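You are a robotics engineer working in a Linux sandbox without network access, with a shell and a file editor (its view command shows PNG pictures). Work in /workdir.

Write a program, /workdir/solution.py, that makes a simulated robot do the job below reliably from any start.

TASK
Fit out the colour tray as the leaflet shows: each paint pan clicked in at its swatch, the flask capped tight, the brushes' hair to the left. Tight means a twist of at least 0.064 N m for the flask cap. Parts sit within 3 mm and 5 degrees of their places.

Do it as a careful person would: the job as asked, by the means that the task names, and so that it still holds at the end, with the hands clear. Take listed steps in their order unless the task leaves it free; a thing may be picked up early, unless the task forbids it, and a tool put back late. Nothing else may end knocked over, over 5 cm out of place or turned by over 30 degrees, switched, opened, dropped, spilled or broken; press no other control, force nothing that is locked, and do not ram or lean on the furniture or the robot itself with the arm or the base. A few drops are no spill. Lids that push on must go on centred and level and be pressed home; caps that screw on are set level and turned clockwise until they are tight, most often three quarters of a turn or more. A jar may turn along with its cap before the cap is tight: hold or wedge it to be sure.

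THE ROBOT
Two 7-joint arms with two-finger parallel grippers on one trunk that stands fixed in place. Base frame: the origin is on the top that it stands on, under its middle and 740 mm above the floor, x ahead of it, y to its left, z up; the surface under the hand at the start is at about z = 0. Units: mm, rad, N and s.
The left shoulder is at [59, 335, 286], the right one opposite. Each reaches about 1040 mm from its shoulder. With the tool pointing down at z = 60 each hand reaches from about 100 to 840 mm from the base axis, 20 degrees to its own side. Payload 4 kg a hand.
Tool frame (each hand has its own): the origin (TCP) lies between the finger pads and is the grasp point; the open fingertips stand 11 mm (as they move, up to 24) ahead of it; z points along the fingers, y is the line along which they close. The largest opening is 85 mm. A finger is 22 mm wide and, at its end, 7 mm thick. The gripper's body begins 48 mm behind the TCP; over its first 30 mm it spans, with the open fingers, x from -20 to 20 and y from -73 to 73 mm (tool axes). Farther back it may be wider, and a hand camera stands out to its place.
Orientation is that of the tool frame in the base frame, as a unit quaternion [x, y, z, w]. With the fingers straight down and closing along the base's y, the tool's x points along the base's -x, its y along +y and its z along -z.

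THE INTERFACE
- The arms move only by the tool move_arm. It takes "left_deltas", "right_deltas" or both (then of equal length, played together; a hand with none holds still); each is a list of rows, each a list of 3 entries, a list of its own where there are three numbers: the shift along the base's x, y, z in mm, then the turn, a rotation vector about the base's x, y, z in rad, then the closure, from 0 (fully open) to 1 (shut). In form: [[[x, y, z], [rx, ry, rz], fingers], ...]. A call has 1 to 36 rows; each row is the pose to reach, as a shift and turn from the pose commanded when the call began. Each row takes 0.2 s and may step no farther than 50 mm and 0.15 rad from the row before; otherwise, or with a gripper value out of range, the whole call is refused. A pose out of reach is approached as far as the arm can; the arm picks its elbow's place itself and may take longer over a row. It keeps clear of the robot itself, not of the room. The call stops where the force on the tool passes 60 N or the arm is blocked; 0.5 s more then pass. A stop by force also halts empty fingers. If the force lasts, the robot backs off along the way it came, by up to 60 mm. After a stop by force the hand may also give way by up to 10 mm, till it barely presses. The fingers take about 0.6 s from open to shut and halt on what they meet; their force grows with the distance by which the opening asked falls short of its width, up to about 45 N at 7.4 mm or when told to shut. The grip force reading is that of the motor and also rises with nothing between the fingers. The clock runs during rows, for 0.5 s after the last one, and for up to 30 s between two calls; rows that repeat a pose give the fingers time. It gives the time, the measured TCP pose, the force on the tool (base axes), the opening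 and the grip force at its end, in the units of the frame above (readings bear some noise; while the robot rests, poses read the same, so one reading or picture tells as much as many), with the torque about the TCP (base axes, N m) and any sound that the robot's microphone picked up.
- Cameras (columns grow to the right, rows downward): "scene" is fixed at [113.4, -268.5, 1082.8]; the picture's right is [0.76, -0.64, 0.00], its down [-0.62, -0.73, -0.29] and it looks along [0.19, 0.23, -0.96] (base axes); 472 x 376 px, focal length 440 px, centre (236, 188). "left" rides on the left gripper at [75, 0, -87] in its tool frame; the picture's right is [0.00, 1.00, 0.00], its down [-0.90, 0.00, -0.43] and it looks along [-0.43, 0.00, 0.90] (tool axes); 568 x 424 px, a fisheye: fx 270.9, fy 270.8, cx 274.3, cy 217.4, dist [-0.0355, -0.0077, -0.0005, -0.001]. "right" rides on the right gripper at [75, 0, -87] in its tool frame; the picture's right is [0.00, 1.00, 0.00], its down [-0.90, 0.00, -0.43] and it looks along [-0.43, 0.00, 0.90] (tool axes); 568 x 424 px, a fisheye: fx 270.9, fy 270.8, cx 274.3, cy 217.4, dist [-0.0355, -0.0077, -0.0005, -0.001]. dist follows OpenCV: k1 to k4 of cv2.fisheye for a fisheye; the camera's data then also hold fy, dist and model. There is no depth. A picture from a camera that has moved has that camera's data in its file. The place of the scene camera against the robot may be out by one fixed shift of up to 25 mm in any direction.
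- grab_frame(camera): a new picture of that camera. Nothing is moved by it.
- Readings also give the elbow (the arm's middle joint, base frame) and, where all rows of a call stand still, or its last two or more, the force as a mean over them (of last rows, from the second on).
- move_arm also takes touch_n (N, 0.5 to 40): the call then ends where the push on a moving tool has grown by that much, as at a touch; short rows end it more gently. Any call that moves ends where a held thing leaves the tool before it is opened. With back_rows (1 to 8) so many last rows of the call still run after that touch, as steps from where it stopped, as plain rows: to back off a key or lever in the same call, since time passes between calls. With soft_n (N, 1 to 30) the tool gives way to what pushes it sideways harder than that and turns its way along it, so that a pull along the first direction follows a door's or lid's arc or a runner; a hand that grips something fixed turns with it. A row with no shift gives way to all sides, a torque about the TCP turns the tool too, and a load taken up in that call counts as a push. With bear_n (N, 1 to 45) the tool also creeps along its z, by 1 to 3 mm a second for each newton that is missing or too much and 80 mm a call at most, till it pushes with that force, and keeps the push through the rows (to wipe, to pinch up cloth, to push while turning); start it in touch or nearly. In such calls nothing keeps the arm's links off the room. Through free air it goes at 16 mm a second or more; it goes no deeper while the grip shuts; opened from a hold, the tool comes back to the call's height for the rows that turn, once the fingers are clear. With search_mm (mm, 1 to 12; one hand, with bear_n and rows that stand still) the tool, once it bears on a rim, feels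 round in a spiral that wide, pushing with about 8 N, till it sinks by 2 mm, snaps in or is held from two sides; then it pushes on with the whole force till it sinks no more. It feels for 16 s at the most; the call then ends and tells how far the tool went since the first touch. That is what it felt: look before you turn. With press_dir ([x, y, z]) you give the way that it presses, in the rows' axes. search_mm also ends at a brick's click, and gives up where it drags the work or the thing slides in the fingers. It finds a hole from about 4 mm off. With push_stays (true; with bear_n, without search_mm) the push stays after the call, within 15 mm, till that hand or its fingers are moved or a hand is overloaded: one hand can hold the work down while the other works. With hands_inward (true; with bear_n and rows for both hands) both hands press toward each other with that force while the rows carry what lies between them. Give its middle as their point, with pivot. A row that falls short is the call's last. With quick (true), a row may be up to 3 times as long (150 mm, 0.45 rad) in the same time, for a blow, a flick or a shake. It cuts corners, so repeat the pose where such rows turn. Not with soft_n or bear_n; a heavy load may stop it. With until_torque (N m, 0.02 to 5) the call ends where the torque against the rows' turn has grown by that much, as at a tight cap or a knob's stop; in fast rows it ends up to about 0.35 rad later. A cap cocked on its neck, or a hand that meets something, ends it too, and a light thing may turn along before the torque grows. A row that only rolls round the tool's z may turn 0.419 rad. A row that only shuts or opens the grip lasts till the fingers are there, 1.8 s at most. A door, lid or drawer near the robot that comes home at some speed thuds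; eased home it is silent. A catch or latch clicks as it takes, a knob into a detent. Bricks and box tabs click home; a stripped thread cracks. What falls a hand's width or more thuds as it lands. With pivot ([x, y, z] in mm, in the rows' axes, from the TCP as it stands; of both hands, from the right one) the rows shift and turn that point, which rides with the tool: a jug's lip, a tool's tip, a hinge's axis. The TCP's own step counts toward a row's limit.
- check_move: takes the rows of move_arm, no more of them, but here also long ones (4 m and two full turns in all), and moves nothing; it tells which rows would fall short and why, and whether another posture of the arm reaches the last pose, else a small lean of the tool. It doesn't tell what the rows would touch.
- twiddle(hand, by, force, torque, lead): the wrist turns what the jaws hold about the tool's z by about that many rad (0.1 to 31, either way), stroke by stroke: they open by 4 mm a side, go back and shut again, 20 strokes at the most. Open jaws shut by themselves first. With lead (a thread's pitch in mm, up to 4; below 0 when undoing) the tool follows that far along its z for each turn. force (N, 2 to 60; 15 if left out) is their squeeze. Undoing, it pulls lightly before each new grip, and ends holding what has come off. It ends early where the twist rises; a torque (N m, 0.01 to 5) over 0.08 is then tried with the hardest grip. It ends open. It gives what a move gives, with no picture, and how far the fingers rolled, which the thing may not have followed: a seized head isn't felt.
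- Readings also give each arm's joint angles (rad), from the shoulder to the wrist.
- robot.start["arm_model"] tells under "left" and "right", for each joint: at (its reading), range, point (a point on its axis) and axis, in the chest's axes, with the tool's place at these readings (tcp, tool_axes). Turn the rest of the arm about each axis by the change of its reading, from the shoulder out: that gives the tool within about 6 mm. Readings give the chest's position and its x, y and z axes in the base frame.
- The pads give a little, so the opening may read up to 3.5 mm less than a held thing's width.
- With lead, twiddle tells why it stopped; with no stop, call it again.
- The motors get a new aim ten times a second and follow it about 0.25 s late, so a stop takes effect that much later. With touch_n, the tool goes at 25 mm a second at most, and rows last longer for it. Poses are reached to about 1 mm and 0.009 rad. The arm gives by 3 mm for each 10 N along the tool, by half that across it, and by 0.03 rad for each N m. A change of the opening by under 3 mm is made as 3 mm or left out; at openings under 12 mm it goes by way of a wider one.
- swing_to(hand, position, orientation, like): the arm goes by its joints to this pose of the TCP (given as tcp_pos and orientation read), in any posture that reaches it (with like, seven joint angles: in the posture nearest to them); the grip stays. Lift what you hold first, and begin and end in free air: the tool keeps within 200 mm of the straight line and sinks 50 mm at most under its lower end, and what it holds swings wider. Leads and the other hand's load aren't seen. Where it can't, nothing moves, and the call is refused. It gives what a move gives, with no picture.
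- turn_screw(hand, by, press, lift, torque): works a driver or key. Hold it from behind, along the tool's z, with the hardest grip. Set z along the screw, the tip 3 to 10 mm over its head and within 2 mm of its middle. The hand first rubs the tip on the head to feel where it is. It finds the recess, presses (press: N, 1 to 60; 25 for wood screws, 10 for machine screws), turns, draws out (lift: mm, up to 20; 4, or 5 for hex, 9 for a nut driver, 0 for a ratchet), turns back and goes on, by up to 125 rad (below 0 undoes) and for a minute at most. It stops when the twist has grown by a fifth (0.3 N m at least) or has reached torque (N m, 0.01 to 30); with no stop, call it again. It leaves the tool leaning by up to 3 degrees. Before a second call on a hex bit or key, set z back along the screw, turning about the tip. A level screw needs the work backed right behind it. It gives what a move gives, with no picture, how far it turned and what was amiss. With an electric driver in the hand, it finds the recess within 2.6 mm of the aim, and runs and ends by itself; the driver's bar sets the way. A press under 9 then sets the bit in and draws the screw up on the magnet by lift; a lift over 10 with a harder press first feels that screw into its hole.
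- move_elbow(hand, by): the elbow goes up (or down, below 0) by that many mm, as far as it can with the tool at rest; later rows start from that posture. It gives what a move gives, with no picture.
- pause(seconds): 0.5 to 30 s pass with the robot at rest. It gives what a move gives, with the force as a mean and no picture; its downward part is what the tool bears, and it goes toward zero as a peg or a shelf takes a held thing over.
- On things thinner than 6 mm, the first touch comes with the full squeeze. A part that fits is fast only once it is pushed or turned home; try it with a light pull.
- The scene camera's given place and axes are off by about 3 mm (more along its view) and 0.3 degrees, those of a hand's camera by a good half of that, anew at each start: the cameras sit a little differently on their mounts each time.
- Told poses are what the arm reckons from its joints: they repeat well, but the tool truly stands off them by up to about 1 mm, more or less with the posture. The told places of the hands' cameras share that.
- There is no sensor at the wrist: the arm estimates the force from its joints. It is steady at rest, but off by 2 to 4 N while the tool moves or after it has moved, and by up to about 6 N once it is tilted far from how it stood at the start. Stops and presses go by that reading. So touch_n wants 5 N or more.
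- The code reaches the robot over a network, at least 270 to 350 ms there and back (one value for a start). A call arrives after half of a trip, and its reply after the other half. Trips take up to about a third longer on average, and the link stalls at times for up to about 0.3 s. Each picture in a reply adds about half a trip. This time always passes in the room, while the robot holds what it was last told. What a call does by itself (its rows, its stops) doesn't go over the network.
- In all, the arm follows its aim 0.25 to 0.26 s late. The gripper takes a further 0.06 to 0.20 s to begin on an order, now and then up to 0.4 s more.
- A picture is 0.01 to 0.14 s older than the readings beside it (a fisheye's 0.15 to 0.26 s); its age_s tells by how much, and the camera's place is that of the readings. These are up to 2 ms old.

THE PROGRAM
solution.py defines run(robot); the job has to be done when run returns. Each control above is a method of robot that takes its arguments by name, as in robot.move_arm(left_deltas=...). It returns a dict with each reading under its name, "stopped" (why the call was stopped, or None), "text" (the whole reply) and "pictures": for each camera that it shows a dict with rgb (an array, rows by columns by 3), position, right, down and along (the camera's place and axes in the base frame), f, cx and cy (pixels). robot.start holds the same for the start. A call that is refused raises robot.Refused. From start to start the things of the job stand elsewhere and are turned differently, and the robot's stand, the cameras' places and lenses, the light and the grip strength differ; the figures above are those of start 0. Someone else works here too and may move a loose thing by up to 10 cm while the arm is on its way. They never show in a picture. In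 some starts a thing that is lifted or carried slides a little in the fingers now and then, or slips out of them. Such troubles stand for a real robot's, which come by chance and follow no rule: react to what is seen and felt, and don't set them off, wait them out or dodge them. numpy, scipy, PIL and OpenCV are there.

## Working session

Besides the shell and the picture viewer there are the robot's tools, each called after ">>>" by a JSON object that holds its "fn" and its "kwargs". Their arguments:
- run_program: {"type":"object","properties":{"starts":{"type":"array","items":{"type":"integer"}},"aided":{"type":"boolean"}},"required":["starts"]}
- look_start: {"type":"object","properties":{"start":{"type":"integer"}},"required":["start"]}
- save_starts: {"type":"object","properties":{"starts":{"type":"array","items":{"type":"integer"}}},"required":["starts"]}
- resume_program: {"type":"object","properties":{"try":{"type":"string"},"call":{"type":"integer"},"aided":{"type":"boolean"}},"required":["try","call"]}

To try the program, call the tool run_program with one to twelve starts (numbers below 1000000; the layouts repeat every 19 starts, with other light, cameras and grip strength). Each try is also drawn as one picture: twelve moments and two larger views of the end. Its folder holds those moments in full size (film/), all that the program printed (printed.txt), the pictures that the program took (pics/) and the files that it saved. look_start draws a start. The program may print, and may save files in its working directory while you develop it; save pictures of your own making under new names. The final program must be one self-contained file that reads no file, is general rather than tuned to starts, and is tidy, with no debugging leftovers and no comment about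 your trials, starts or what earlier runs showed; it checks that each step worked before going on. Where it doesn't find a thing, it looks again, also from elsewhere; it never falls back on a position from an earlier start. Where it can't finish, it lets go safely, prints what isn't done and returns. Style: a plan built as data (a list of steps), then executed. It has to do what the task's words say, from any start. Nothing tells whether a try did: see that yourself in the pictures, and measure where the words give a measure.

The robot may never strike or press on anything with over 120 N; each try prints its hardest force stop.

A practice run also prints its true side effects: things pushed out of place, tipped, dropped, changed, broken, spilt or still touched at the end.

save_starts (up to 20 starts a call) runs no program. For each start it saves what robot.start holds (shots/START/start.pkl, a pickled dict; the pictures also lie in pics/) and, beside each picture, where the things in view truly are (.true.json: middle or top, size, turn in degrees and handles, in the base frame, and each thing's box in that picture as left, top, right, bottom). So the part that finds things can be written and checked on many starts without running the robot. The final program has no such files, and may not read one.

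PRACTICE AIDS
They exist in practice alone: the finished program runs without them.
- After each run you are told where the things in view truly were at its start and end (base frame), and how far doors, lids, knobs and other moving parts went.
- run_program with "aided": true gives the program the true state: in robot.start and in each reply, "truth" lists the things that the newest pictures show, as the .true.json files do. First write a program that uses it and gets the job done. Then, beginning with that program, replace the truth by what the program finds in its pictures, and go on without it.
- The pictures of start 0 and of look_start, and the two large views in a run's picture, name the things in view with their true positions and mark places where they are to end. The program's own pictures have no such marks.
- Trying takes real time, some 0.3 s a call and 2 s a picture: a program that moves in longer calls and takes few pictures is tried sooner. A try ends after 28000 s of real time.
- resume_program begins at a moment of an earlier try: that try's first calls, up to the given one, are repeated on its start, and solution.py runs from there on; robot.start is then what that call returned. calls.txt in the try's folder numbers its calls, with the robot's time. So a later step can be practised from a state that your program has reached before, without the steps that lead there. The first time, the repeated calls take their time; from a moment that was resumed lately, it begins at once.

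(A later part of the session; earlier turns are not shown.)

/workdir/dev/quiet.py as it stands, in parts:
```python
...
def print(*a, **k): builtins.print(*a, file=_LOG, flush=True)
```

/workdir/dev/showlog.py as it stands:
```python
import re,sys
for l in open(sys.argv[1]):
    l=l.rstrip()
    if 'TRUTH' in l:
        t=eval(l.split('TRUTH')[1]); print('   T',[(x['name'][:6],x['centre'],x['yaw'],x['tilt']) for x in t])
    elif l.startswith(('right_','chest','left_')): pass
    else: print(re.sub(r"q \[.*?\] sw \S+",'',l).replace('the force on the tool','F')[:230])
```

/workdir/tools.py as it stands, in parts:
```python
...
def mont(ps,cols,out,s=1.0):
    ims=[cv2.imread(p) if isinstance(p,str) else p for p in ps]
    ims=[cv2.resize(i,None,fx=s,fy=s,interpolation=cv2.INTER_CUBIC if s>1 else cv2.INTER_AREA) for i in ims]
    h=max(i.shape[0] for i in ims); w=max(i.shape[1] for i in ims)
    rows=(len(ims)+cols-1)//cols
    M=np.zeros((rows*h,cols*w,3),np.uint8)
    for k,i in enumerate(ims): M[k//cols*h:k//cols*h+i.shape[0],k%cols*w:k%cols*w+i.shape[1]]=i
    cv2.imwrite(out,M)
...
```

```bash
cd /workdir && python3 dev/showlog.py runs/011_start0/log.txt
```

```text
   1.9 right [ 440. -330.  240.] -> [ 439.5 -330.5  240.4] w 85.1 F [-0.5 -0.6 -0.2] 
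   5.6 left [262. 128.  90.] -> [261.6 128.9  90.6] w 47.4 F [2.1 0.5 0.1] 
   7.0 left [262.  128.   29.5] -> [261.2 128.3  29.5] w 47.4 F [ 0.1 -1.5 -0.1] 
   8.3 left [262.  128.   29.5] -> [262.1 127.7  29.7] w 47.4 F [ 0.7 -1.7  0.4] 
   9.5 left [262.  128.   29.5] -> [262.5 128.4  29.2] w 47.4 F [ 0.8 -1.3  1.1] 
  10.8 left [262.  128.   29.5] -> [262.2 127.5  29.3] w 47.4 F [ 0.9 -0.8  1.3] 
  12.7 left [262.  128.   29.5] -> [262.1 127.5  29.3] w 30.0 F [ 0.8 -1.   1.3] 
  13.9 left [262. 128.  80.] -> [262.2 127.4  80.2] w 30.0 F [ 0.7 -0.2  0.1] 
  15.9 left [387.  -21.5  80. ] -> [386.4 -22.2  80. ] w 30.0 F [-0.4  0.   1.1] 
  17.0 left [387.  -21.5  56. ] -> [387.2 -21.9  56.5] w 30.0 F [0.  0.7 1.7] 
  18.3 left [387.  -21.5  50. ] -> [387.  -22.   50.1] w 30.0 F [0.1 0.1 1.5] 
  19.5 left [387.  -21.5  50. ] -> [386.8 -22.2  50.3] w 30.0 F [-0.2 -0.1  1.1] 
  20.7 left [387.  -21.5  50. ] -> [387.2 -20.6  49.9] w 30.0 F [ 0.5 -0.5  1.3] 
  22.0 left [387.  -21.5  50. ] -> [386.9 -22.   49.9] w 30.0 F [ 0.8 -0.9  1.3] 
   T [('colour', [332.0, -65.0, 17.0], -90.0, 0), ('pink p', [387.0, -21.0, 26.0], -90.0, 0)]
  27.9 left [387.  -21.5  50. ] -> [386.1 -19.9  43.5] w 30.0 F [ 0.6 -0.3  2.4]  stopped in row 4 (left hand): it sank and bears again, or is held from two sides; the commanded pose is now the measured one ['the left tool went si
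   T [('colour', [332.0, -64.0, 17.0], -90.0, 0), ('pink p', [386.0, -19.0, 20.0], -89.0, 0)]
  29.9 left [386.1 -19.9  43.5] -> [386.1 -19.9  43.4] w 38.9 F [ 0.4 -0.2  1.5] 
  31.2 left [386.1 -19.9  80. ] -> [386.3 -19.9  80.1] w 38.9 F [0.6 0.  0.3] 
  33.2 left [392. 165.  90.] -> [391.6 165.7  90.1] w 46.6 F [1.1 0.1 0.9] 
  34.7 left [392.  165.   29.5] -> [391.4 165.3  29.2] w 46.6 F [-0.4 -0.3  0.2] 
  35.9 left [392.  165.   29.5] -> [392.1 164.8  29.3] w 46.6 F [-0.1 -0.6  0.5] 
  37.1 left [392.  165.   29.5] -> [392.1 164.8  29.4] w 46.6 F [ 0.2 -0.5  0.6] 
  39.2 left [392.  165.   29.5] -> [392.1 164.8  29.3] w 30.0 F [ 0.3 -0.6  0.5] 
  40.4 left [392. 165.  80.] -> [392.2 165.4  80.4] w 30.0 F [0.2 0.7 1.5] 
  42.1 left [385.5  68.   80. ] -> [385.2  68.   80.2] w 30.0 F [ 0.1 -1.7  1.5] 
  43.1 left [385.5  68.   56. ] -> [385.4  67.4  56.3] w 30.0 F [ 0.1 -0.5  0.5] 
  44.3 left [385.5  68.   50. ] -> [386.2  68.1  50.3] w 30.0 F [ 1.  -0.5  0.6] 
  45.6 left [385.5  68.   50. ] -> [385.   68.   50.3] w 30.0 F [ 1.  -0.9  0.3] 
  46.9 left [385.5  68.   50. ] -> [385.9  67.3  49.1] w 30.0 F [ 1.1 -0.5 -0.4] 
  48.1 left [385.5  68.   50. ] -> [385.4  68.8  50.3] w 30.0 F [ 1.3 -0.9 -0.5] 
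   T [('colour', [332.0, -64.0, 17.0], -90.0, 0), ('yellow', [386.0, 69.0, 27.0], -91.0, 1)]
  51.8 left [385.5  68.   50. ] -> [385.1  67.9  43.5] w 30.0 F [ 1.3 -0.2  1.5]  stopped in row 4 (left hand): it sank and bears again, or is held from two sides; the commanded pose is now the measured one ['the left tool went si
   T [('colour', [332.0, -64.0, 17.0], -89.0, 0), ('yellow', [386.0, 68.0, 20.0], -91.0, 0)]
  53.9 left [385.1  67.9  43.5] -> [385.1  67.9  43.6] w 38.9 F [ 1.5 -0.3  0.3] 
  55.2 left [385.1  67.9  80. ] -> [385.2  67.6  79.8] w 38.9 F [0.9 0.1 1.6] 
  57.2 left [392. 247.  90.] -> [391.5 247.6  90.1] w 46.6 F [ 1.7 -1.6  1.4] 
  58.6 left [392.  247.   29.5] -> [391.8 247.8  29.2] w 46.6 F [ 1.  -0.6  0.5] 
  59.9 left [392.  247.   29.5] -> [391.8 246.2  29.5] w 46.6 F [ 0.7 -0.4  0.6] 
  61.1 left [392.  247.   29.5] -> [392.4 247.2  29.4] w 46.6 F [ 0.9 -0.4 -0.1] 
  62.4 left [392.  247.   29.5] -> [392.4 247.2  29.4] w 46.6 F [ 1.3 -0.4  0.1] 
  64.4 left [392.  247.   29.5] -> [392.5 247.1  29.5] w 30.0 F [0.3 0.2 0.5] 
  65.7 left [392. 247.  80.] -> [392.1 247.   80.9] w 30.0 F [1.8 0.7 0.7] 
  68.3 left [388.2 -45.5  80. ] -> [387.6 -45.8  79.7] w 30.0 F [ 1.5 -1.8 -0.4] 
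  69.4 left [388.2 -45.5  56. ] -> [388.1 -45.8  56.3] w 30.0 F [ 1.6 -0.9  0.9] 
  70.6 left [388.2 -45.5  50. ] -> [388.2 -45.6  50.4] w 30.0 F [ 1.4 -0.1  0.6] 
  71.9 left [388.2 -45.5  50. ] -> [388.2 -45.7  50.6] w 30.0 F [ 1.5 -0.3  0.3] 
  73.2 left [388.2 -45.5  50. ] -> [388.1 -45.8  49.3] w 30.0 F [ 1.7 -0.4  0.3] 
  74.4 left [388.2 -45.5  50. ] -> [388.9 -44.7  49.4] w 30.0 F [ 1.6 -0.4  0.6] 
   T [('colour', [332.0, -64.0, 17.0], -89.0, 0), ('purple', [389.0, -45.0, 26.0], 91.0, 1)]
  80.3 left [388.2 -45.5  50. ] -> [386.  -47.2  43.1] w 30.0 F [ 2.3 -1.   0.9]  stopped in row 4 (left hand): it sank and bears again, or is held from two sides; the commanded pose is now the measured one ['the left tool went si
   T [('colour', [332.0, -64.0, 17.0], -89.0, 0), ('purple', [386.0, -48.0, 20.0], 91.0, 0)]
  82.3 left [386.  -47.2  43.1] -> [386.  -47.2  43.1] w 38.9 F [ 2.6 -0.6  0.3] 
  83.5 left [386.  -47.2  80. ] -> [386.3 -47.4  80.6] w 38.9 F [ 1.3 -0.5 -0.3] 
  85.5 left [510. 104.  90.] -> [509.9 104.5  90. ] w 46.6 F [-0.2  0.1  1.1] 
  87.0 left [510.  104.   29.5] -> [509.9 104.4  28.7] w 46.6 F [1.1 0.3 1.6] 
  88.2 left [510.  104.   29.5] -> [509.3 104.   29.9] w 46.6 F [ 0.7 -0.2  2.1] 
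  89.4 left [510.  104.   29.5] -> [510.7 103.9  29.5] w 46.6 F [ 0.7 -0.6  2. ] 
  90.7 left [510.  104.   29.5] -> [510.3 104.4  29.5] w 46.6 F [ 0.3 -0.9  2.3] 
  92.5 left [510.  104.   29.5] -> [510.3 104.3  29.4] w 30.0 F [ 0.4 -0.6  2.4] 
  93.7 left [510. 104.  80.] -> [510.  104.4  79.9] w 30.0 F [2.  0.3 1.8] 
  95.6 left [384.7  13.4  80. ] -> [384.4  13.6  79.8] w 30.0 F [ 0.9  0.8 -0.8] 
  96.8 left [384.7  13.4  56. ] -> [384.6  13.2  56.3] w 30.0 F [ 0.1 -0.1  0.1] 
  98.0 left [384.7  13.4  50. ] -> [384.7  13.3  49.8] w 30.0 F [0.5 0.2 0.4] 
   T [('colour', [332.0, -64.0, 17.0], -89.0, 0), ('red po', [512.0, -81.0, 16.0], -86.0, 9), ('red pa', [385.0, 13.0, 26.0], 91.0, 0)]
 106.2 left [384.7  13.4  50. ] -> [384.8  10.5  43.6] w 30.0 F [ 0.8 -0.1  0.9]  stopped in row 4 (left hand): it sank and bears again, or is held from two sides; the commanded pose is now the measured one ['the left tool went si
   T [('colour', [331.0, -64.0, 17.0], -89.0, 0), ('red po', [512.0, -81.0, 16.0], -86.0, 9), ('red pa', [385.0, 10.0, 20.0], 91.0, 0)]
 108.2 left [384.8  10.5  43.6] -> [384.8  10.5  43.5] w 38.9 F [ 0.2 -0.1 -0.5] 
 109.5 left [384.8  10.5  80. ] -> [384.2  10.7  80.6] w 38.9 F [ 0.3 -0.9  0.5] 
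 111.8 left [493. 203.  90.] -> [493.  202.7  89.5] w 46.6 F [ 1.4 -1.   0.9] 
 113.2 left [493.  203.   29.5] -> [493.  202.8  28.9] w 46.6 F [ 0.7 -1.5  2. ] 
 114.4 left [493.  203.   29.5] -> [493.5 203.2  29. ] w 46.6 F [ 0.6 -1.2  1.8] 
 115.7 left [493.  203.   29.5] -> [493.7 203.3  29.9] w 46.6 F [ 0.4 -1.7  1.7] 
 116.9 left [493.  203.   29.5] -> [492.9 202.7  29.7] w 46.6 F [ 0.8 -1.4  1.8] 
 119.1 left [493.  203.   29.5] -> [492.8 202.7  29.7] w 30.0 F [ 0.7 -1.4  1.5] 
 120.3 left [493. 203.  80.] -> [492.4 202.5  80. ] w 30.0 F [-0.2 -0.9  0.2] 
 122.6 left [330.2  39.   80. ] -> [328.9  38.9  80.2] w 30.0 F [ 0.   0.2 -0.1] 
 123.7 left [330.2  39.   56. ] -> [329.2  39.4  56. ] w 30.0 F [1.9 1.2 0.2] 
 125.0 left [330.2  39.   50. ] -> [329.7  39.   50. ] w 30.0 F [ 1.1  0.9 -0.2] 
 126.2 left [330.2  39.   50. ] -> [329.8  38.9  50.1] w 30.0 F [1.1 0.9 0. ] 
 127.5 left [330.2  39.   50. ] -> [330.4  38.9  49.8] w 30.0 F [1.1 0.9 0. ] 
 128.7 left [330.2  39.   50. ] -> [330.6  38.7  49.8] w 30.0 F [ 1.1  0.3 -0.1] 
   T [('colour', [331.0, -64.0, 17.0], -89.0, 0), ('green ', [331.0, 39.0, 26.0], -89.0, 1)]
 138.2 left [330.2  39.   50. ] -> [328.6  42.6  43.8] w 30.0 F [ 1.1 -0.5  1.1]  stopped in row 4 (left hand): it sank and bears again, or is held from two sides; the commanded pose is now the measured one ['the left tool went si
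   T [('colour', [330.0, -61.0, 17.0], -89.0, 0), ('green ', [329.0, 42.0, 20.0], -90.0, 1)]
 140.2 left [328.6  42.6  43.8] -> [328.6  42.7  43.8] w 38.9 F [ 0.3 -1.   0.5] 
 141.4 left [328.6  42.7  80. ] -> [328.5  43.4  80. ] w 38.9 F [ 1.3 -1.2  3. ] 
 144.2 left [440. 330. 240.] -> [439.9 329.  240. ] w 38.9 F [ 1.3 -1.   1.1] 
 145.7 right [ 440. -330.  150.] -> [ 439.5 -329.8  150.6] w 85.1 F [ 0.3  0.  -0.5] 
 150.8 right [ 181. -158.  110.] -> [ 181.  -157.9  110.9] w 50.3 F [-0.2 -1.1 -0.8] 
 152.8 right [ 181. -158.   30.] -> [ 180.7 -157.7   86.8] w 50.3 F [ 0.  -1.  -0.4]   ['right hand out of reach, approached as far as the arm can: row 1 (row 1: joint 4 at its end (1 is at the shoulder); short by 16.0 mm and 0.0 
 154.6 right [ 181. -158.   30.] -> [ 181.  -157.6   83.2] w 50.0 F [-1.2 -1.2 -0.6]   ['right hand out of reach, approached as far as the arm can: row 1 (row 1: joint 4 at its end (1 is at the shoulder); short by 25.0 mm and 0.0 
 156.8 right [ 181. -158.   30.] -> [ 181.9 -156.7   75. ] w 50.0 F [ 0.2 -1.2  0. ]   ['right hand out of reach, approached as far as the arm can: row 1 (row 1: joint 4 at its end (1 is at the shoulder); short by 18.0 mm and 0.0 
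 157.9 right [ 181. -158.   30.] -> [ 182.3 -155.9   70.1] w 50.0 F [-0.6 -1.7  0.7]   ['right hand out of reach, approached as far as the arm can: row 1 (row 1: joint 4 at its end (1 is at the shoulder); short by 18.0 mm and 0.0 
 159.9 right [ 182.3 -155.9   70.1] -> [ 182.3 -155.9   70.2] w 25.9 F [-0.5 -1.8  0.6] 
 161.2 right [ 181. -158.  130.] -> [ 181.4 -157.9  129.8] w 25.9 F [-0.1 -1.  -1.7] 
   T [('colour', [330.0, -61.0, 17.0], -89.0, 0), ('putty ', [181.0, -158.0, 8.0], -20.0, 0)]
 164.5 right [ 333.1 -123.   130. ] -> [ 333.8 -122.8  129.5] w 25.9 F [-1.3 -1.3 -1.2] 
 165.8 right [ 333.1 -123.    57. ] -> [ 332.8 -123.1   56.4] w 25.9 F [-0.7 -1.6 -0.5] 
 167.1 right [ 333.1 -123.    51. ] -> [ 333.2 -122.6   50.6] w 25.9 F [ 0.1 -1.1  0. ] 
 168.3 right [ 333.1 -123.    51. ] -> [ 333.5 -122.9   51.3] w 25.9 F [ 0.3 -0.4 -1.3] 
 169.6 right [ 333.1 -123.    51. ] -> [ 333.1 -123.1   51.2] w 25.9 F [-0.1 -0.6 -0.2] 
   T [('colour', [330.0, -61.0, 17.0], -89.0, 0), ('putty ', [181.0, -158.0, 8.0], -20.0, 0)]
 187.9 right [ 333.1 -123.    51. ] -> [ 333.6 -123.    37.1] w 26.6 F [-2.6 -0.9 10.8]   ['the right tool went since the first touch: [1.1, -0.1, -5.3]']
   T [('colour', [330.0, -61.0, 17.0], -89.0, 0), ('putty ', [181.0, -158.0, 8.0], -20.0, 0)]
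 190.8 right [ 333.1 -123.    51. ] -> [ 333.1 -123.2   36.5] w 40.3 F [ 1.  -1.2 -1. ] 
 192.5 right [ 333.1 -123.2  130. ] -> [ 333.9 -123.4  126.9] w 42.5 F [-1.  -1.1  0. ] 
 193.8 right [ 333.9 -123.4  150. ] -> [ 334.3 -122.9  149.7] w 42.5 F [ 0.5 -0.8 -2.1] 
 197.2 right [ 487. -407.  110.] -> [ 487.5 -406.8  110. ] w 66.2 F [ 0.6 -1.1 -0.6] 
 199.3 right [ 487.  -407.    28.3] -> [ 487.6 -407.2   28.4] w 66.2 F [-0.4  0.1  0. ] 
 200.6 right [ 487.  -407.    28.3] -> [ 486.7 -406.7   28.6] w 66.2 F [ 0.  -0.3 -1.4] 
 201.9 right [ 487.  -407.    28.3] -> [ 486.9 -407.1   28.4] w 66.2 F [ 0.6 -0.5 -1.1] 
 203.9 right [ 487.  -407.    28.3] -> [ 486.8 -407.2   28.2] w 48.1 F [ 0.2 -1.2 -0.9] 
 205.4 right [ 487. -407.  130.] -> [ 486.6 -406.7  129.8] w 48.1 F [ 0.2 -1.2 -2.3] 
   T [('colour', [330.0, -61.0, 17.0], -89.0, 0), ('china ', [487.0, -406.0, 110.0], -135.0, 0)]
 208.7 right [ 271.6 -156.   130. ] -> [ 271.5 -156.4  129.8] w 48.1 F [-0.2 -0.8 -0.8] 
 210.0 right [ 271.6 -156.    55.3] -> [ 272.1 -156.2   54.6] w 48.1 F [ 0.7  0.  -1. ] 
 211.2 right [ 271.6 -156.    49.3] -> [ 270.8 -155.9   49. ] w 48.1 F [ 1.5 -0.1 -1.8] 
 212.4 right [ 271.6 -156.    49.3] -> [ 272.4 -155.9   49.7] w 48.1 F [ 0.  -0.9 -1.7] 
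 213.7 right [ 271.6 -156.    49.3] -> [ 272.  -156.7   49.2] w 48.1 F [ 0.  -1.1 -1. ] 
 215.0 right [ 271.6 -156.    49.3] -> [ 271.1 -156.1   49.1] w 48.1 F [-0.1 -1.  -2.5] 
   T [('colour', [330.0, -61.0, 17.0], -89.0, 0), ('china ', [271.0, -155.0, 28.0], -89.0, 1)]
 228.9 right [ 271.6 -156.    49.3] -> [ 271.  -159.9   42.6] w 48.1 F [-0.4 -0.9 -1.9]  stopped in row 4 (right hand): it sank and bears again, or is held from two sides; the commanded pose is now the measured one ['the right too
   T [('colour', [329.0, -64.0, 17.0], -89.0, 0), ('china ', [271.0, -159.0, 22.0], -89.0, 0)]
 230.9 right [ 271.  -159.9   42.6] -> [ 271.  -159.9   42.3] w 56.2 F [-0.5 -1.  -0.4] 
 232.3 right [ 271.  -159.9  130. ] -> [ 270.6 -159.3  129.5] w 55.9 F [ 1.2 -0.1 -1.1] 
 233.5 right [ 270.6 -159.3  150. ] -> [ 270.4 -160.   150.7] w 56.2 F [-0.1 -1.1 -2. ] 
 236.7 right [ 451. -264.  110.] -> [ 451.5 -265.4  110.6] w 53.3 F [ 0.2 -0.8 -1. ] 
 238.2 right [ 451. -264.   37.] -> [ 450.8 -264.7   37.5] w 53.3 F [ 0.  -0.6 -0.6] 
 239.4 right [ 451. -264.   37.] -> [ 451.3 -264.2   36.7] w 53.3 F [-0.2 -0.7 -0.7] 
 240.7 right [ 451. -264.   37.] -> [ 451.3 -264.5   36.7] w 53.3 F [ 0.  -1.8 -0.3] 
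 241.9 right [ 451. -264.   37.] -> [ 450.6 -263.4   37.6] w 53.3 F [-0.5 -0.8 -0.1] 
 243.9 right [ 451. -264.   37.] -> [ 450.6 -263.5   37.7] w 35.1 F [-0.5 -0.6  0.2] 
 245.4 right [ 451. -264.  130.] -> [ 450.7 -263.1  130.6] w 35.1 F [-0.7 -0.5 -1.2] 
   T [('colour', [329.0, -64.0, 17.0], -89.0, 0), ('brass ', [451.0, -262.0, 107.0], -45.0, 0), ('brass ', [146.0, -268.0, 14.0], -165.0, 0)]
 249.2 right [ 391.1 -184.9  130. ] -> [ 391.2 -183.8  130.5] w 35.1 F [ 0.7 -0.8 -0.6] 
 250.4 right [ 391.1 -184.9   64. ] -> [ 390.5 -183.9   63.9] w 35.1 F [ 0.5 -0.9 -0.6] 
 251.6 right [ 391.1 -184.9   58. ] -> [ 390.9 -184.1   58.3] w 35.1 F [ 0.  -1.2 -0.8] 
 252.9 right [ 391.1 -184.9   58. ] -> [ 391.7 -185.    58.4] w 35.1 F [-0.4 -0.2 -0.5] 
 254.1 right [ 391.1 -184.9   58. ] -> [ 390.2 -184.8   57.9] w 35.1 F [-0.2 -0.5 -1.7] 
 255.3 right [ 391.1 -184.9   58. ] -> [ 391.8 -184.8   57.6] w 35.1 F [-0.8 -0.6 -1.2] 
   T [('colour', [329.0, -64.0, 17.0], -89.0, 0), ('brass ', [392.0, -184.0, 34.0], -134.0, 0), ('brass ', [146.0, -268.0, 14.0], -165.0, 0)]
 273.7 right [ 391.1 -184.9   58. ] -> [ 390.1 -186.3   51. ] w 34.8 F [2.2 0.4 5.5]   ['the right tool went since the first touch: [-1.3, -0.9, -0.9]']
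   T [('colour', [328.0, -64.0, 17.0], -89.0, 0), ('brass ', [390.0, -185.0, 28.0], -132.0, 0), ('brass ', [146.0, -268.0, 14.0], -165.0, 0)]
 276.1 right [ 391.1 -184.9   58. ] -> [ 389.7 -186.4   51. ] w 44.0 F [ 0.6 -0.6 -1. ] 
 277.6 right [ 389.7 -186.4  130. ] -> [ 387.6 -187.1  127. ] w 44.0 F [-1.4 -0.4 -1.6] 
 278.9 right [ 387.6 -187.1  150. ] -> [ 388.2 -187.9  149.8] w 44.0 F [ 0.7 -1.  -1.2] 
 280.9 right [ 259. -341.  110.] -> [ 259.4 -340.9  109.5] w 54.0 F [ 0.3 -0.2 -0.6] 
 282.2 right [ 259. -341.   45.] -> [ 260.2 -341.3  105.8] w 54.0 F [-0.4 -0.3 -0.4]   ['right hand out of reach, approached as far as the arm can: row 1 (row 1: joint 4 at its end (1 is at the shoulder); short by 29.0 mm and 0.0 
 283.9 right [ 259. -341.   45.] -> [ 260.2 -340.9  102.5] w 54.0 F [-0.2 -0.5  0.3]   ['right hand out of reach, approached as far as the arm can: row 1 (row 1: joint 4 at its end (1 is at the shoulder); short by 27.0 mm and 0.0 
 285.4 right [ 259. -341.   45.] -> [ 259.9 -341.4  100.2] w 54.0 F [ 0.3 -1.1 -0.4]   ['right hand out of reach, approached as far as the arm can: row 1 (row 1: joint 4 at its end (1 is at the shoulder); short by 27.0 mm and 0.0 
 287.0 right [ 259. -341.   45.] -> [ 261.1 -341.3   97.5] w 54.0 F [-0.7 -0.7 -0.4]   ['right hand out of reach, approached as far as the arm can: row 1 (row 1: joint 4 at its end (1 is at the shoulder); short by 26.0 mm and 0.0 
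 289.1 right [ 261.1 -341.3   97.5] -> [ 261.1 -341.3   97.5] w 25.9 F [-0.7 -0.7 -0.5] 
 290.1 right [ 259. -341.  130.] -> [ 258.6 -340.7  130.2] w 25.9 F [-0.2 -1.5 -1.1] 
   T [('colour', [328.0, -64.0, 17.0], -89.0, 0), ('square', [259.0, -341.0, 26.0], -76.0, 0)]
 293.3 right [ 389.1 -124.9  130. ] -> [ 389.3 -124.   130. ] w 25.9 F [-0.3 -1.7 -0.3] 
 294.5 right [ 389.1 -124.9   72. ] -> [ 388.9 -124.6   72.5] w 25.9 F [ 0.8 -0.7  0.5] 
 295.7 right [ 389.1 -124.9   66. ] -> [ 388.6 -124.5   66.3] w 25.9 F [0. 0. 0.] 
 297.0 right [ 389.1 -124.9   66. ] -> [ 389.6 -125.2   65.8] w 25.9 F [ 0.5 -0.8 -0.7] 
 298.2 right [ 389.1 -124.9   66. ] -> [ 388.8 -124.4   66. ] w 25.9 F [ 0.4 -0.7 -1. ] 
 299.5 right [ 389.1 -124.9   66. ] -> [ 389.5 -125.4   65.9] w 25.9 F [-0.6 -1.5  0. ] 
   T [('colour', [328.0, -64.0, 17.0], -89.0, 0), ('square', [259.0, -341.0, 26.0], -76.0, 0)]
 313.7 right [ 389.1 -124.9   66. ] -> [ 387.9 -128.4   37.3] w 25.9 F [ 0.2 -1.  -0.1]  stopped in row 4 (right hand): it sank and bears again, or is held from two sides; the commanded pose is now the measured one ['the right too
   T [('colour', [328.0, -64.0, 17.0], -89.0, 0), ('square', [259.0, -341.0, 26.0], -76.0, 0)]
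 317.8 right [ 387.9 -128.4   37.3] -> [ 388.  -128.1   36.2] w 41.1 F [ 0.2 -0.3 -2.2] 
 319.4 right [ 388.  -128.1  130. ] -> [ 387.8 -128.1  131.1] w 43.3 F [-0.3 -1.4 -1.6] 
   T [('colour', [327.0, -65.0, 17.0], -89.0, 0), ('square', [259.0, -341.0, 26.0], -76.0, 0), ('brass ', [388.0, -186.0, 28.0], -132.0, 0), ('brass ', [146.0, -268.0, 14.0], -165.0, 0), ('putty ', [181.0, -158.0, 8.0], -20.0, 0), ('china ', [269.0, -160.0, 22.0], -89.0, 0), ('red po', [512.0, -81.0, 16.0], -86.0, 9), ('blue p', [475.0, -83.0, 16.0], -86.0, 9), ('yellow', [381.0, 68.0, 20.0], -91.0, 0), ('orange', [120.0, 162.0, 6.0], 12.0, 0), ('red pa', [382.0, 10.0, 20.0], 91.0, 0), ('pink p', [382.0, -19.0, 20.0], -89.0, 0), ('purple', [382.0, -48.0, 20.0], 91.0, 0), ('blue p', [107.0, 107.0, 6.0], -91.0, 0), ('teal p', [238.0, 247.0, 6.0], 172.0, 0), ('green ', [327.0, 38.0, 20.0], -90.0, 0)]
```

```bash
cd /workdir && grep -n "sank\|first touch" runs/011_start0/log.txt | sed 's/.*sw [-0-9]* //' | sed 's/stopped in row 4 (left hand): it sank and bears again, or is held from two sides; the commanded pose is now the measured one/SANK/g' | cut -c1-260
python3 -c "
from tools import *
ims=[]
for n in range(19):
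    d=sorted(glob.glob(f'runs/00[678]_start{n}'))[-1]
    ps=sorted(glob.glob(d+'/pics/*_left.png')); im=cv2.imread(ps[3 if len(ps)<6 else 3])[:260,40:520]
    cv2.putText(im,str(n),(5,25),0,.9,(0,255,255),2); ims.append(im)
mont(ims,4,'v/a.png',1.0)
"
```

```text
SANK ['the left tool went since the first touch: [-1.0, 2.3, -5.1]', 'heard: snap', 'SANK']
SANK ['the left tool went since the first touch: [-0.5, 0.0, -4.0]', 'heard: snap', 'SANK']
SANK ['the left tool went since the first touch: [-2.9, -2.0, -5.1]', 'heard: snap', 'SANK']
SANK ['the left tool went since the first touch: [-0.1, -2.5, -4.9]', 'heard: snap', 'SANK']
SANK ['the left tool went since the first touch: [-2.1, 4.1, -1.0]', 'heard: snap', 'SANK']
 ['the right tool went since the first touch: [1.1, -0.1, -5.3]']
stopped in row 4 (right hand): it sank and bears again, or is held from two sides; the commanded pose is now the measured one ['the right tool went since the first touch: [-0.2, -4.3, 0.5]', 'stopped in row 4 (right hand): it sank and bears again, or is held f
 ['the right tool went since the first touch: [-1.3, -0.9, -0.9]']
stopped in row 4 (right hand): it sank and bears again, or is held from two sides; the commanded pose is now the measured one ['the right tool went since the first touch: [-1.8, -2.8, -5.2]', 'stopped in row 4 (right hand): it sank and bears again, or is held 
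```

View /workdir/v/a.png

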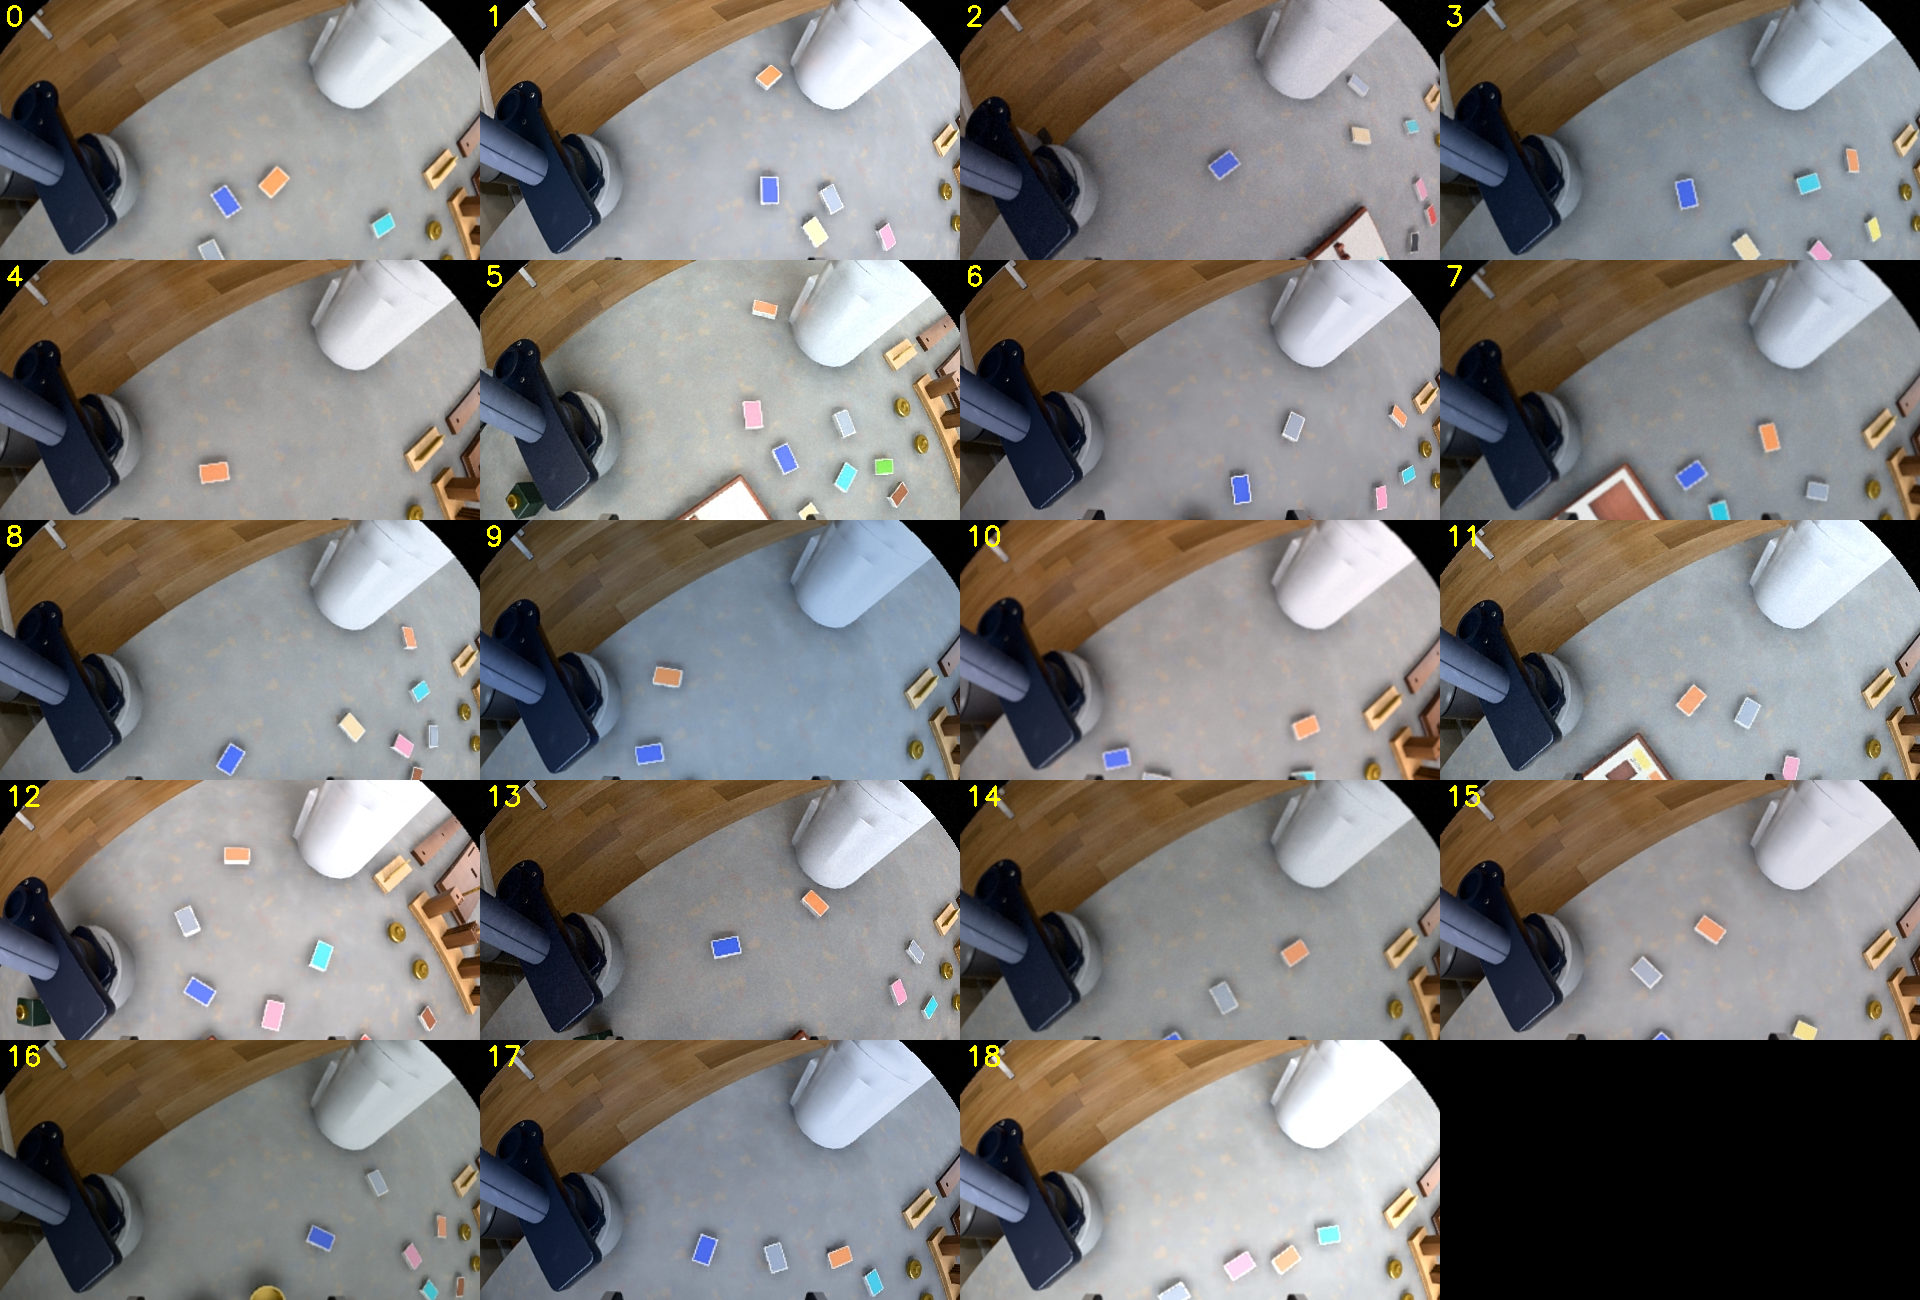

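```bash
cd /workdir && python3 - <<'EOF'
import pickle
s=pickle.load(open('shots/0/start.pkl','rb'))
print(s.keys())
for j in s['arm_model']['left']['joints'] if 'joints' in s['arm_model']['left'] else s['arm_model']['left'].items(): print(j)
print({k:v for k,v in s['pictures']['left'].items() if k!='rgb'})
T,M,G,D,ps=pickle.load(open('ba009.pkl','rb')); print(M); print(T); print(G[:28*4].reshape(-1,4).round(2)); print(G[28*4:]); print(list(enumerate(p[-13:] for p in ps)))
EOF
grep -o "sw [-0-9]*" runs/011_start0/log.txt | awk '{printf "%s ", $2}'; python3 -c "
from tools import *
ps=sorted(glob.glob('runs/009_start4/pics/*.png')); ps=[p for p in ps if 'scene' not in p]
print(len(ps))
mont([ps[-7],ps[-5],ps[-3]],3,'v/a.png',1.0)"
```

```text
dict_keys(['stopped', 'text', 'time_s', 'left_tcp_pos', 'left_orientation', 'left_force', 'left_moment', 'left_gripper_width', 'left_grasp_force', 'left_joint angles', 'left_elbow', 'right_tcp_pos', 'right_orientation', 'right_force', 'right_moment', 'right_gripper_width', 'right_grasp_force', 'right_joint angles', 'right_elbow', 'chest position', 'chest axes', 'pictures', 'arm_model'])
('at', [-0.14748, 0.23771, -0.65293, 1.5694, 0.14539, 1.38457, 2.62183])
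('range', [[-3.05433, 3.05433], [-2.19911, 2.19911], [-3.05433, 3.05433], [0.03491, 2.53073], [-3.05433, 3.05433], [-2.04204, 2.04204], [-3.05433, 3.05433]])
('point', [[60.0, 330.0, -128.3], [59.2, 335.3, 0.0], [107.3, 348.9, 204.5], [153.3, 350.6, 409.9], [328.1, 243.5, 372.1], [418.4, 191.7, 352.4], [418.2, 191.5, 185.0]])
('axis', [[0.0, 0.0, -1.0], [-0.147, 0.9891, 0.0], [0.2329, 0.0346, 0.9719], [0.4673, 0.8725, -0.143], [0.8532, -0.4874, -0.1856], [0.4959, 0.8684, -0.0006], [-0.0007, -0.0003, -1.0]])
('slides', [False, False, False, False, False, False, False])
('tcp', [418.1, 191.4, 42.9])
('tool_axes', [[-1.0, -0.0008, 0.0007], [-0.0008, 1.0, -0.0003], [-0.0007, -0.0003, -1.0]])
{'position': array([343.4, 191.8, 415.9]), 'right': array([-2.3e-03,  1.0e+00,  2.0e-04]), 'down': array([0.9032, 0.0021, 0.4293]), 'along': array([ 0.4293,  0.0011, -0.9032]), 'f': 270.9, 'cx': 274.3, 'cy': 217.4, 'fy': 270.8, 'dist': array([-0.0355, -0.0077, -0.0005, -0.001 ]), 'model': 'fisheye', 'age_s': 0.168}
[[-1.25694391e+00 -1.47915628e+00  1.36363347e+00  7.32308063e+00
   8.83457932e+00 -2.61229639e-03 -3.02507712e+00]
 [ 1.08977581e+00  2.34330858e+00 -8.41198947e-01 -2.43791953e+00
   1.41487120e+00 -2.86670084e+00 -5.36450186e-01]]
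[ 345.42582498 -139.82621873   -1.58922174   19.07799467]
[[-132.33   55.12   19.82   30.89]
 [-103.26   55.22   19.92   30.78]
 [ -74.21   55.27   19.89   30.73]
 [ -45.2    55.3    19.67   30.72]
 [ -16.04   55.25   19.77   30.74]
 [  13.07   55.13   19.87   30.44]
 [-132.32    1.01   19.83   30.78]
 [-103.26    0.98   19.89   30.79]
 [ -74.17    1.     19.84   30.79]
 [ -45.12    1.02   19.78   30.9 ]
 [ -16.04    1.03   19.82   30.83]
 [  13.09    1.05   19.86   30.82]
 [  62.29   60.3    35.44   35.07]
 [  62.26    2.02   23.3    35.16]
 [  94.37  -59.94  101.74   49.11]
 [   0.     -0.    307.12  184.54]
 [-132.7    81.38   22.52   14.43]
 [-103.34   83.54   22.17    9.82]
 [ -74.32   83.49   21.74    9.92]
 [ -44.62   83.47   21.67    9.87]
 [ -15.91   83.46   21.72    9.79]
 [  13.19   83.51   22.05    9.79]
 [-132.23  -22.41   22.15    9.83]
 [-103.23  -22.4    21.78    9.84]
 [ -72.92  -24.87   22.     14.56]
 [ -44.8   -22.39   21.75    9.74]
 [ -15.86  -22.44   21.12    9.68]
 [  13.17  -22.4    21.79    9.83]]
[122.56926551  60.15280388  33.16902014 122.5541804    2.11516202
  32.98645624]
[(0, '/000_left.png'), (1, '000_right.png'), (2, '006_right.png'), (3, '011_right.png'), (4, '016_right.png'), (5, '020_right.png'), (6, '026_right.png'), (7, '031_right.png'), (8, '036_right.png'), (9, '041_right.png'), (10, '046_right.png'), (11, '051_right.png'), (12, '056_right.png'), (13, '061_right.png'), (14, '066_right.png'), (15, '071_right.png'), (16, '076_right.png'), (17, '/083_left.png'), (18, '/088_left.png'), (19, '/093_left.png'), (20, '/098_left.png'), (21, '/103_left.png')]
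-32 7 6 6 5 6 6 8 14 14 14 13 14 13 13 13 13 11 10 10 10 10 11 13 13 13 13 13 12 12 12 13 15 13 13 13 13 13 15 15 15 15 15 14 15 15 15 15 12 11 11 11 11 11 12 14 14 14 14 14 14 24 23 23 23 23 23 24 13 13 12 12 12 12 12 12 13 40 -33 -5 -18 -28 -60 -62 -62 -63 -29 -21 -20 -19 -18 -17 -17 -16 -15 -13 -12 -12 -12 -12 -12 -13 -12 -11 -10 -10 -9 -7 -7 -8 -7 -25 -24 -24 -24 -23 -23 -25 -10 -10 -10 -10 -10 -10 -9 -9 -9 -9 -5 -8 -15 -21 -31 -31 -32 -33 -26 -25 -25 -25 -25 -22 -21 -21 28
```

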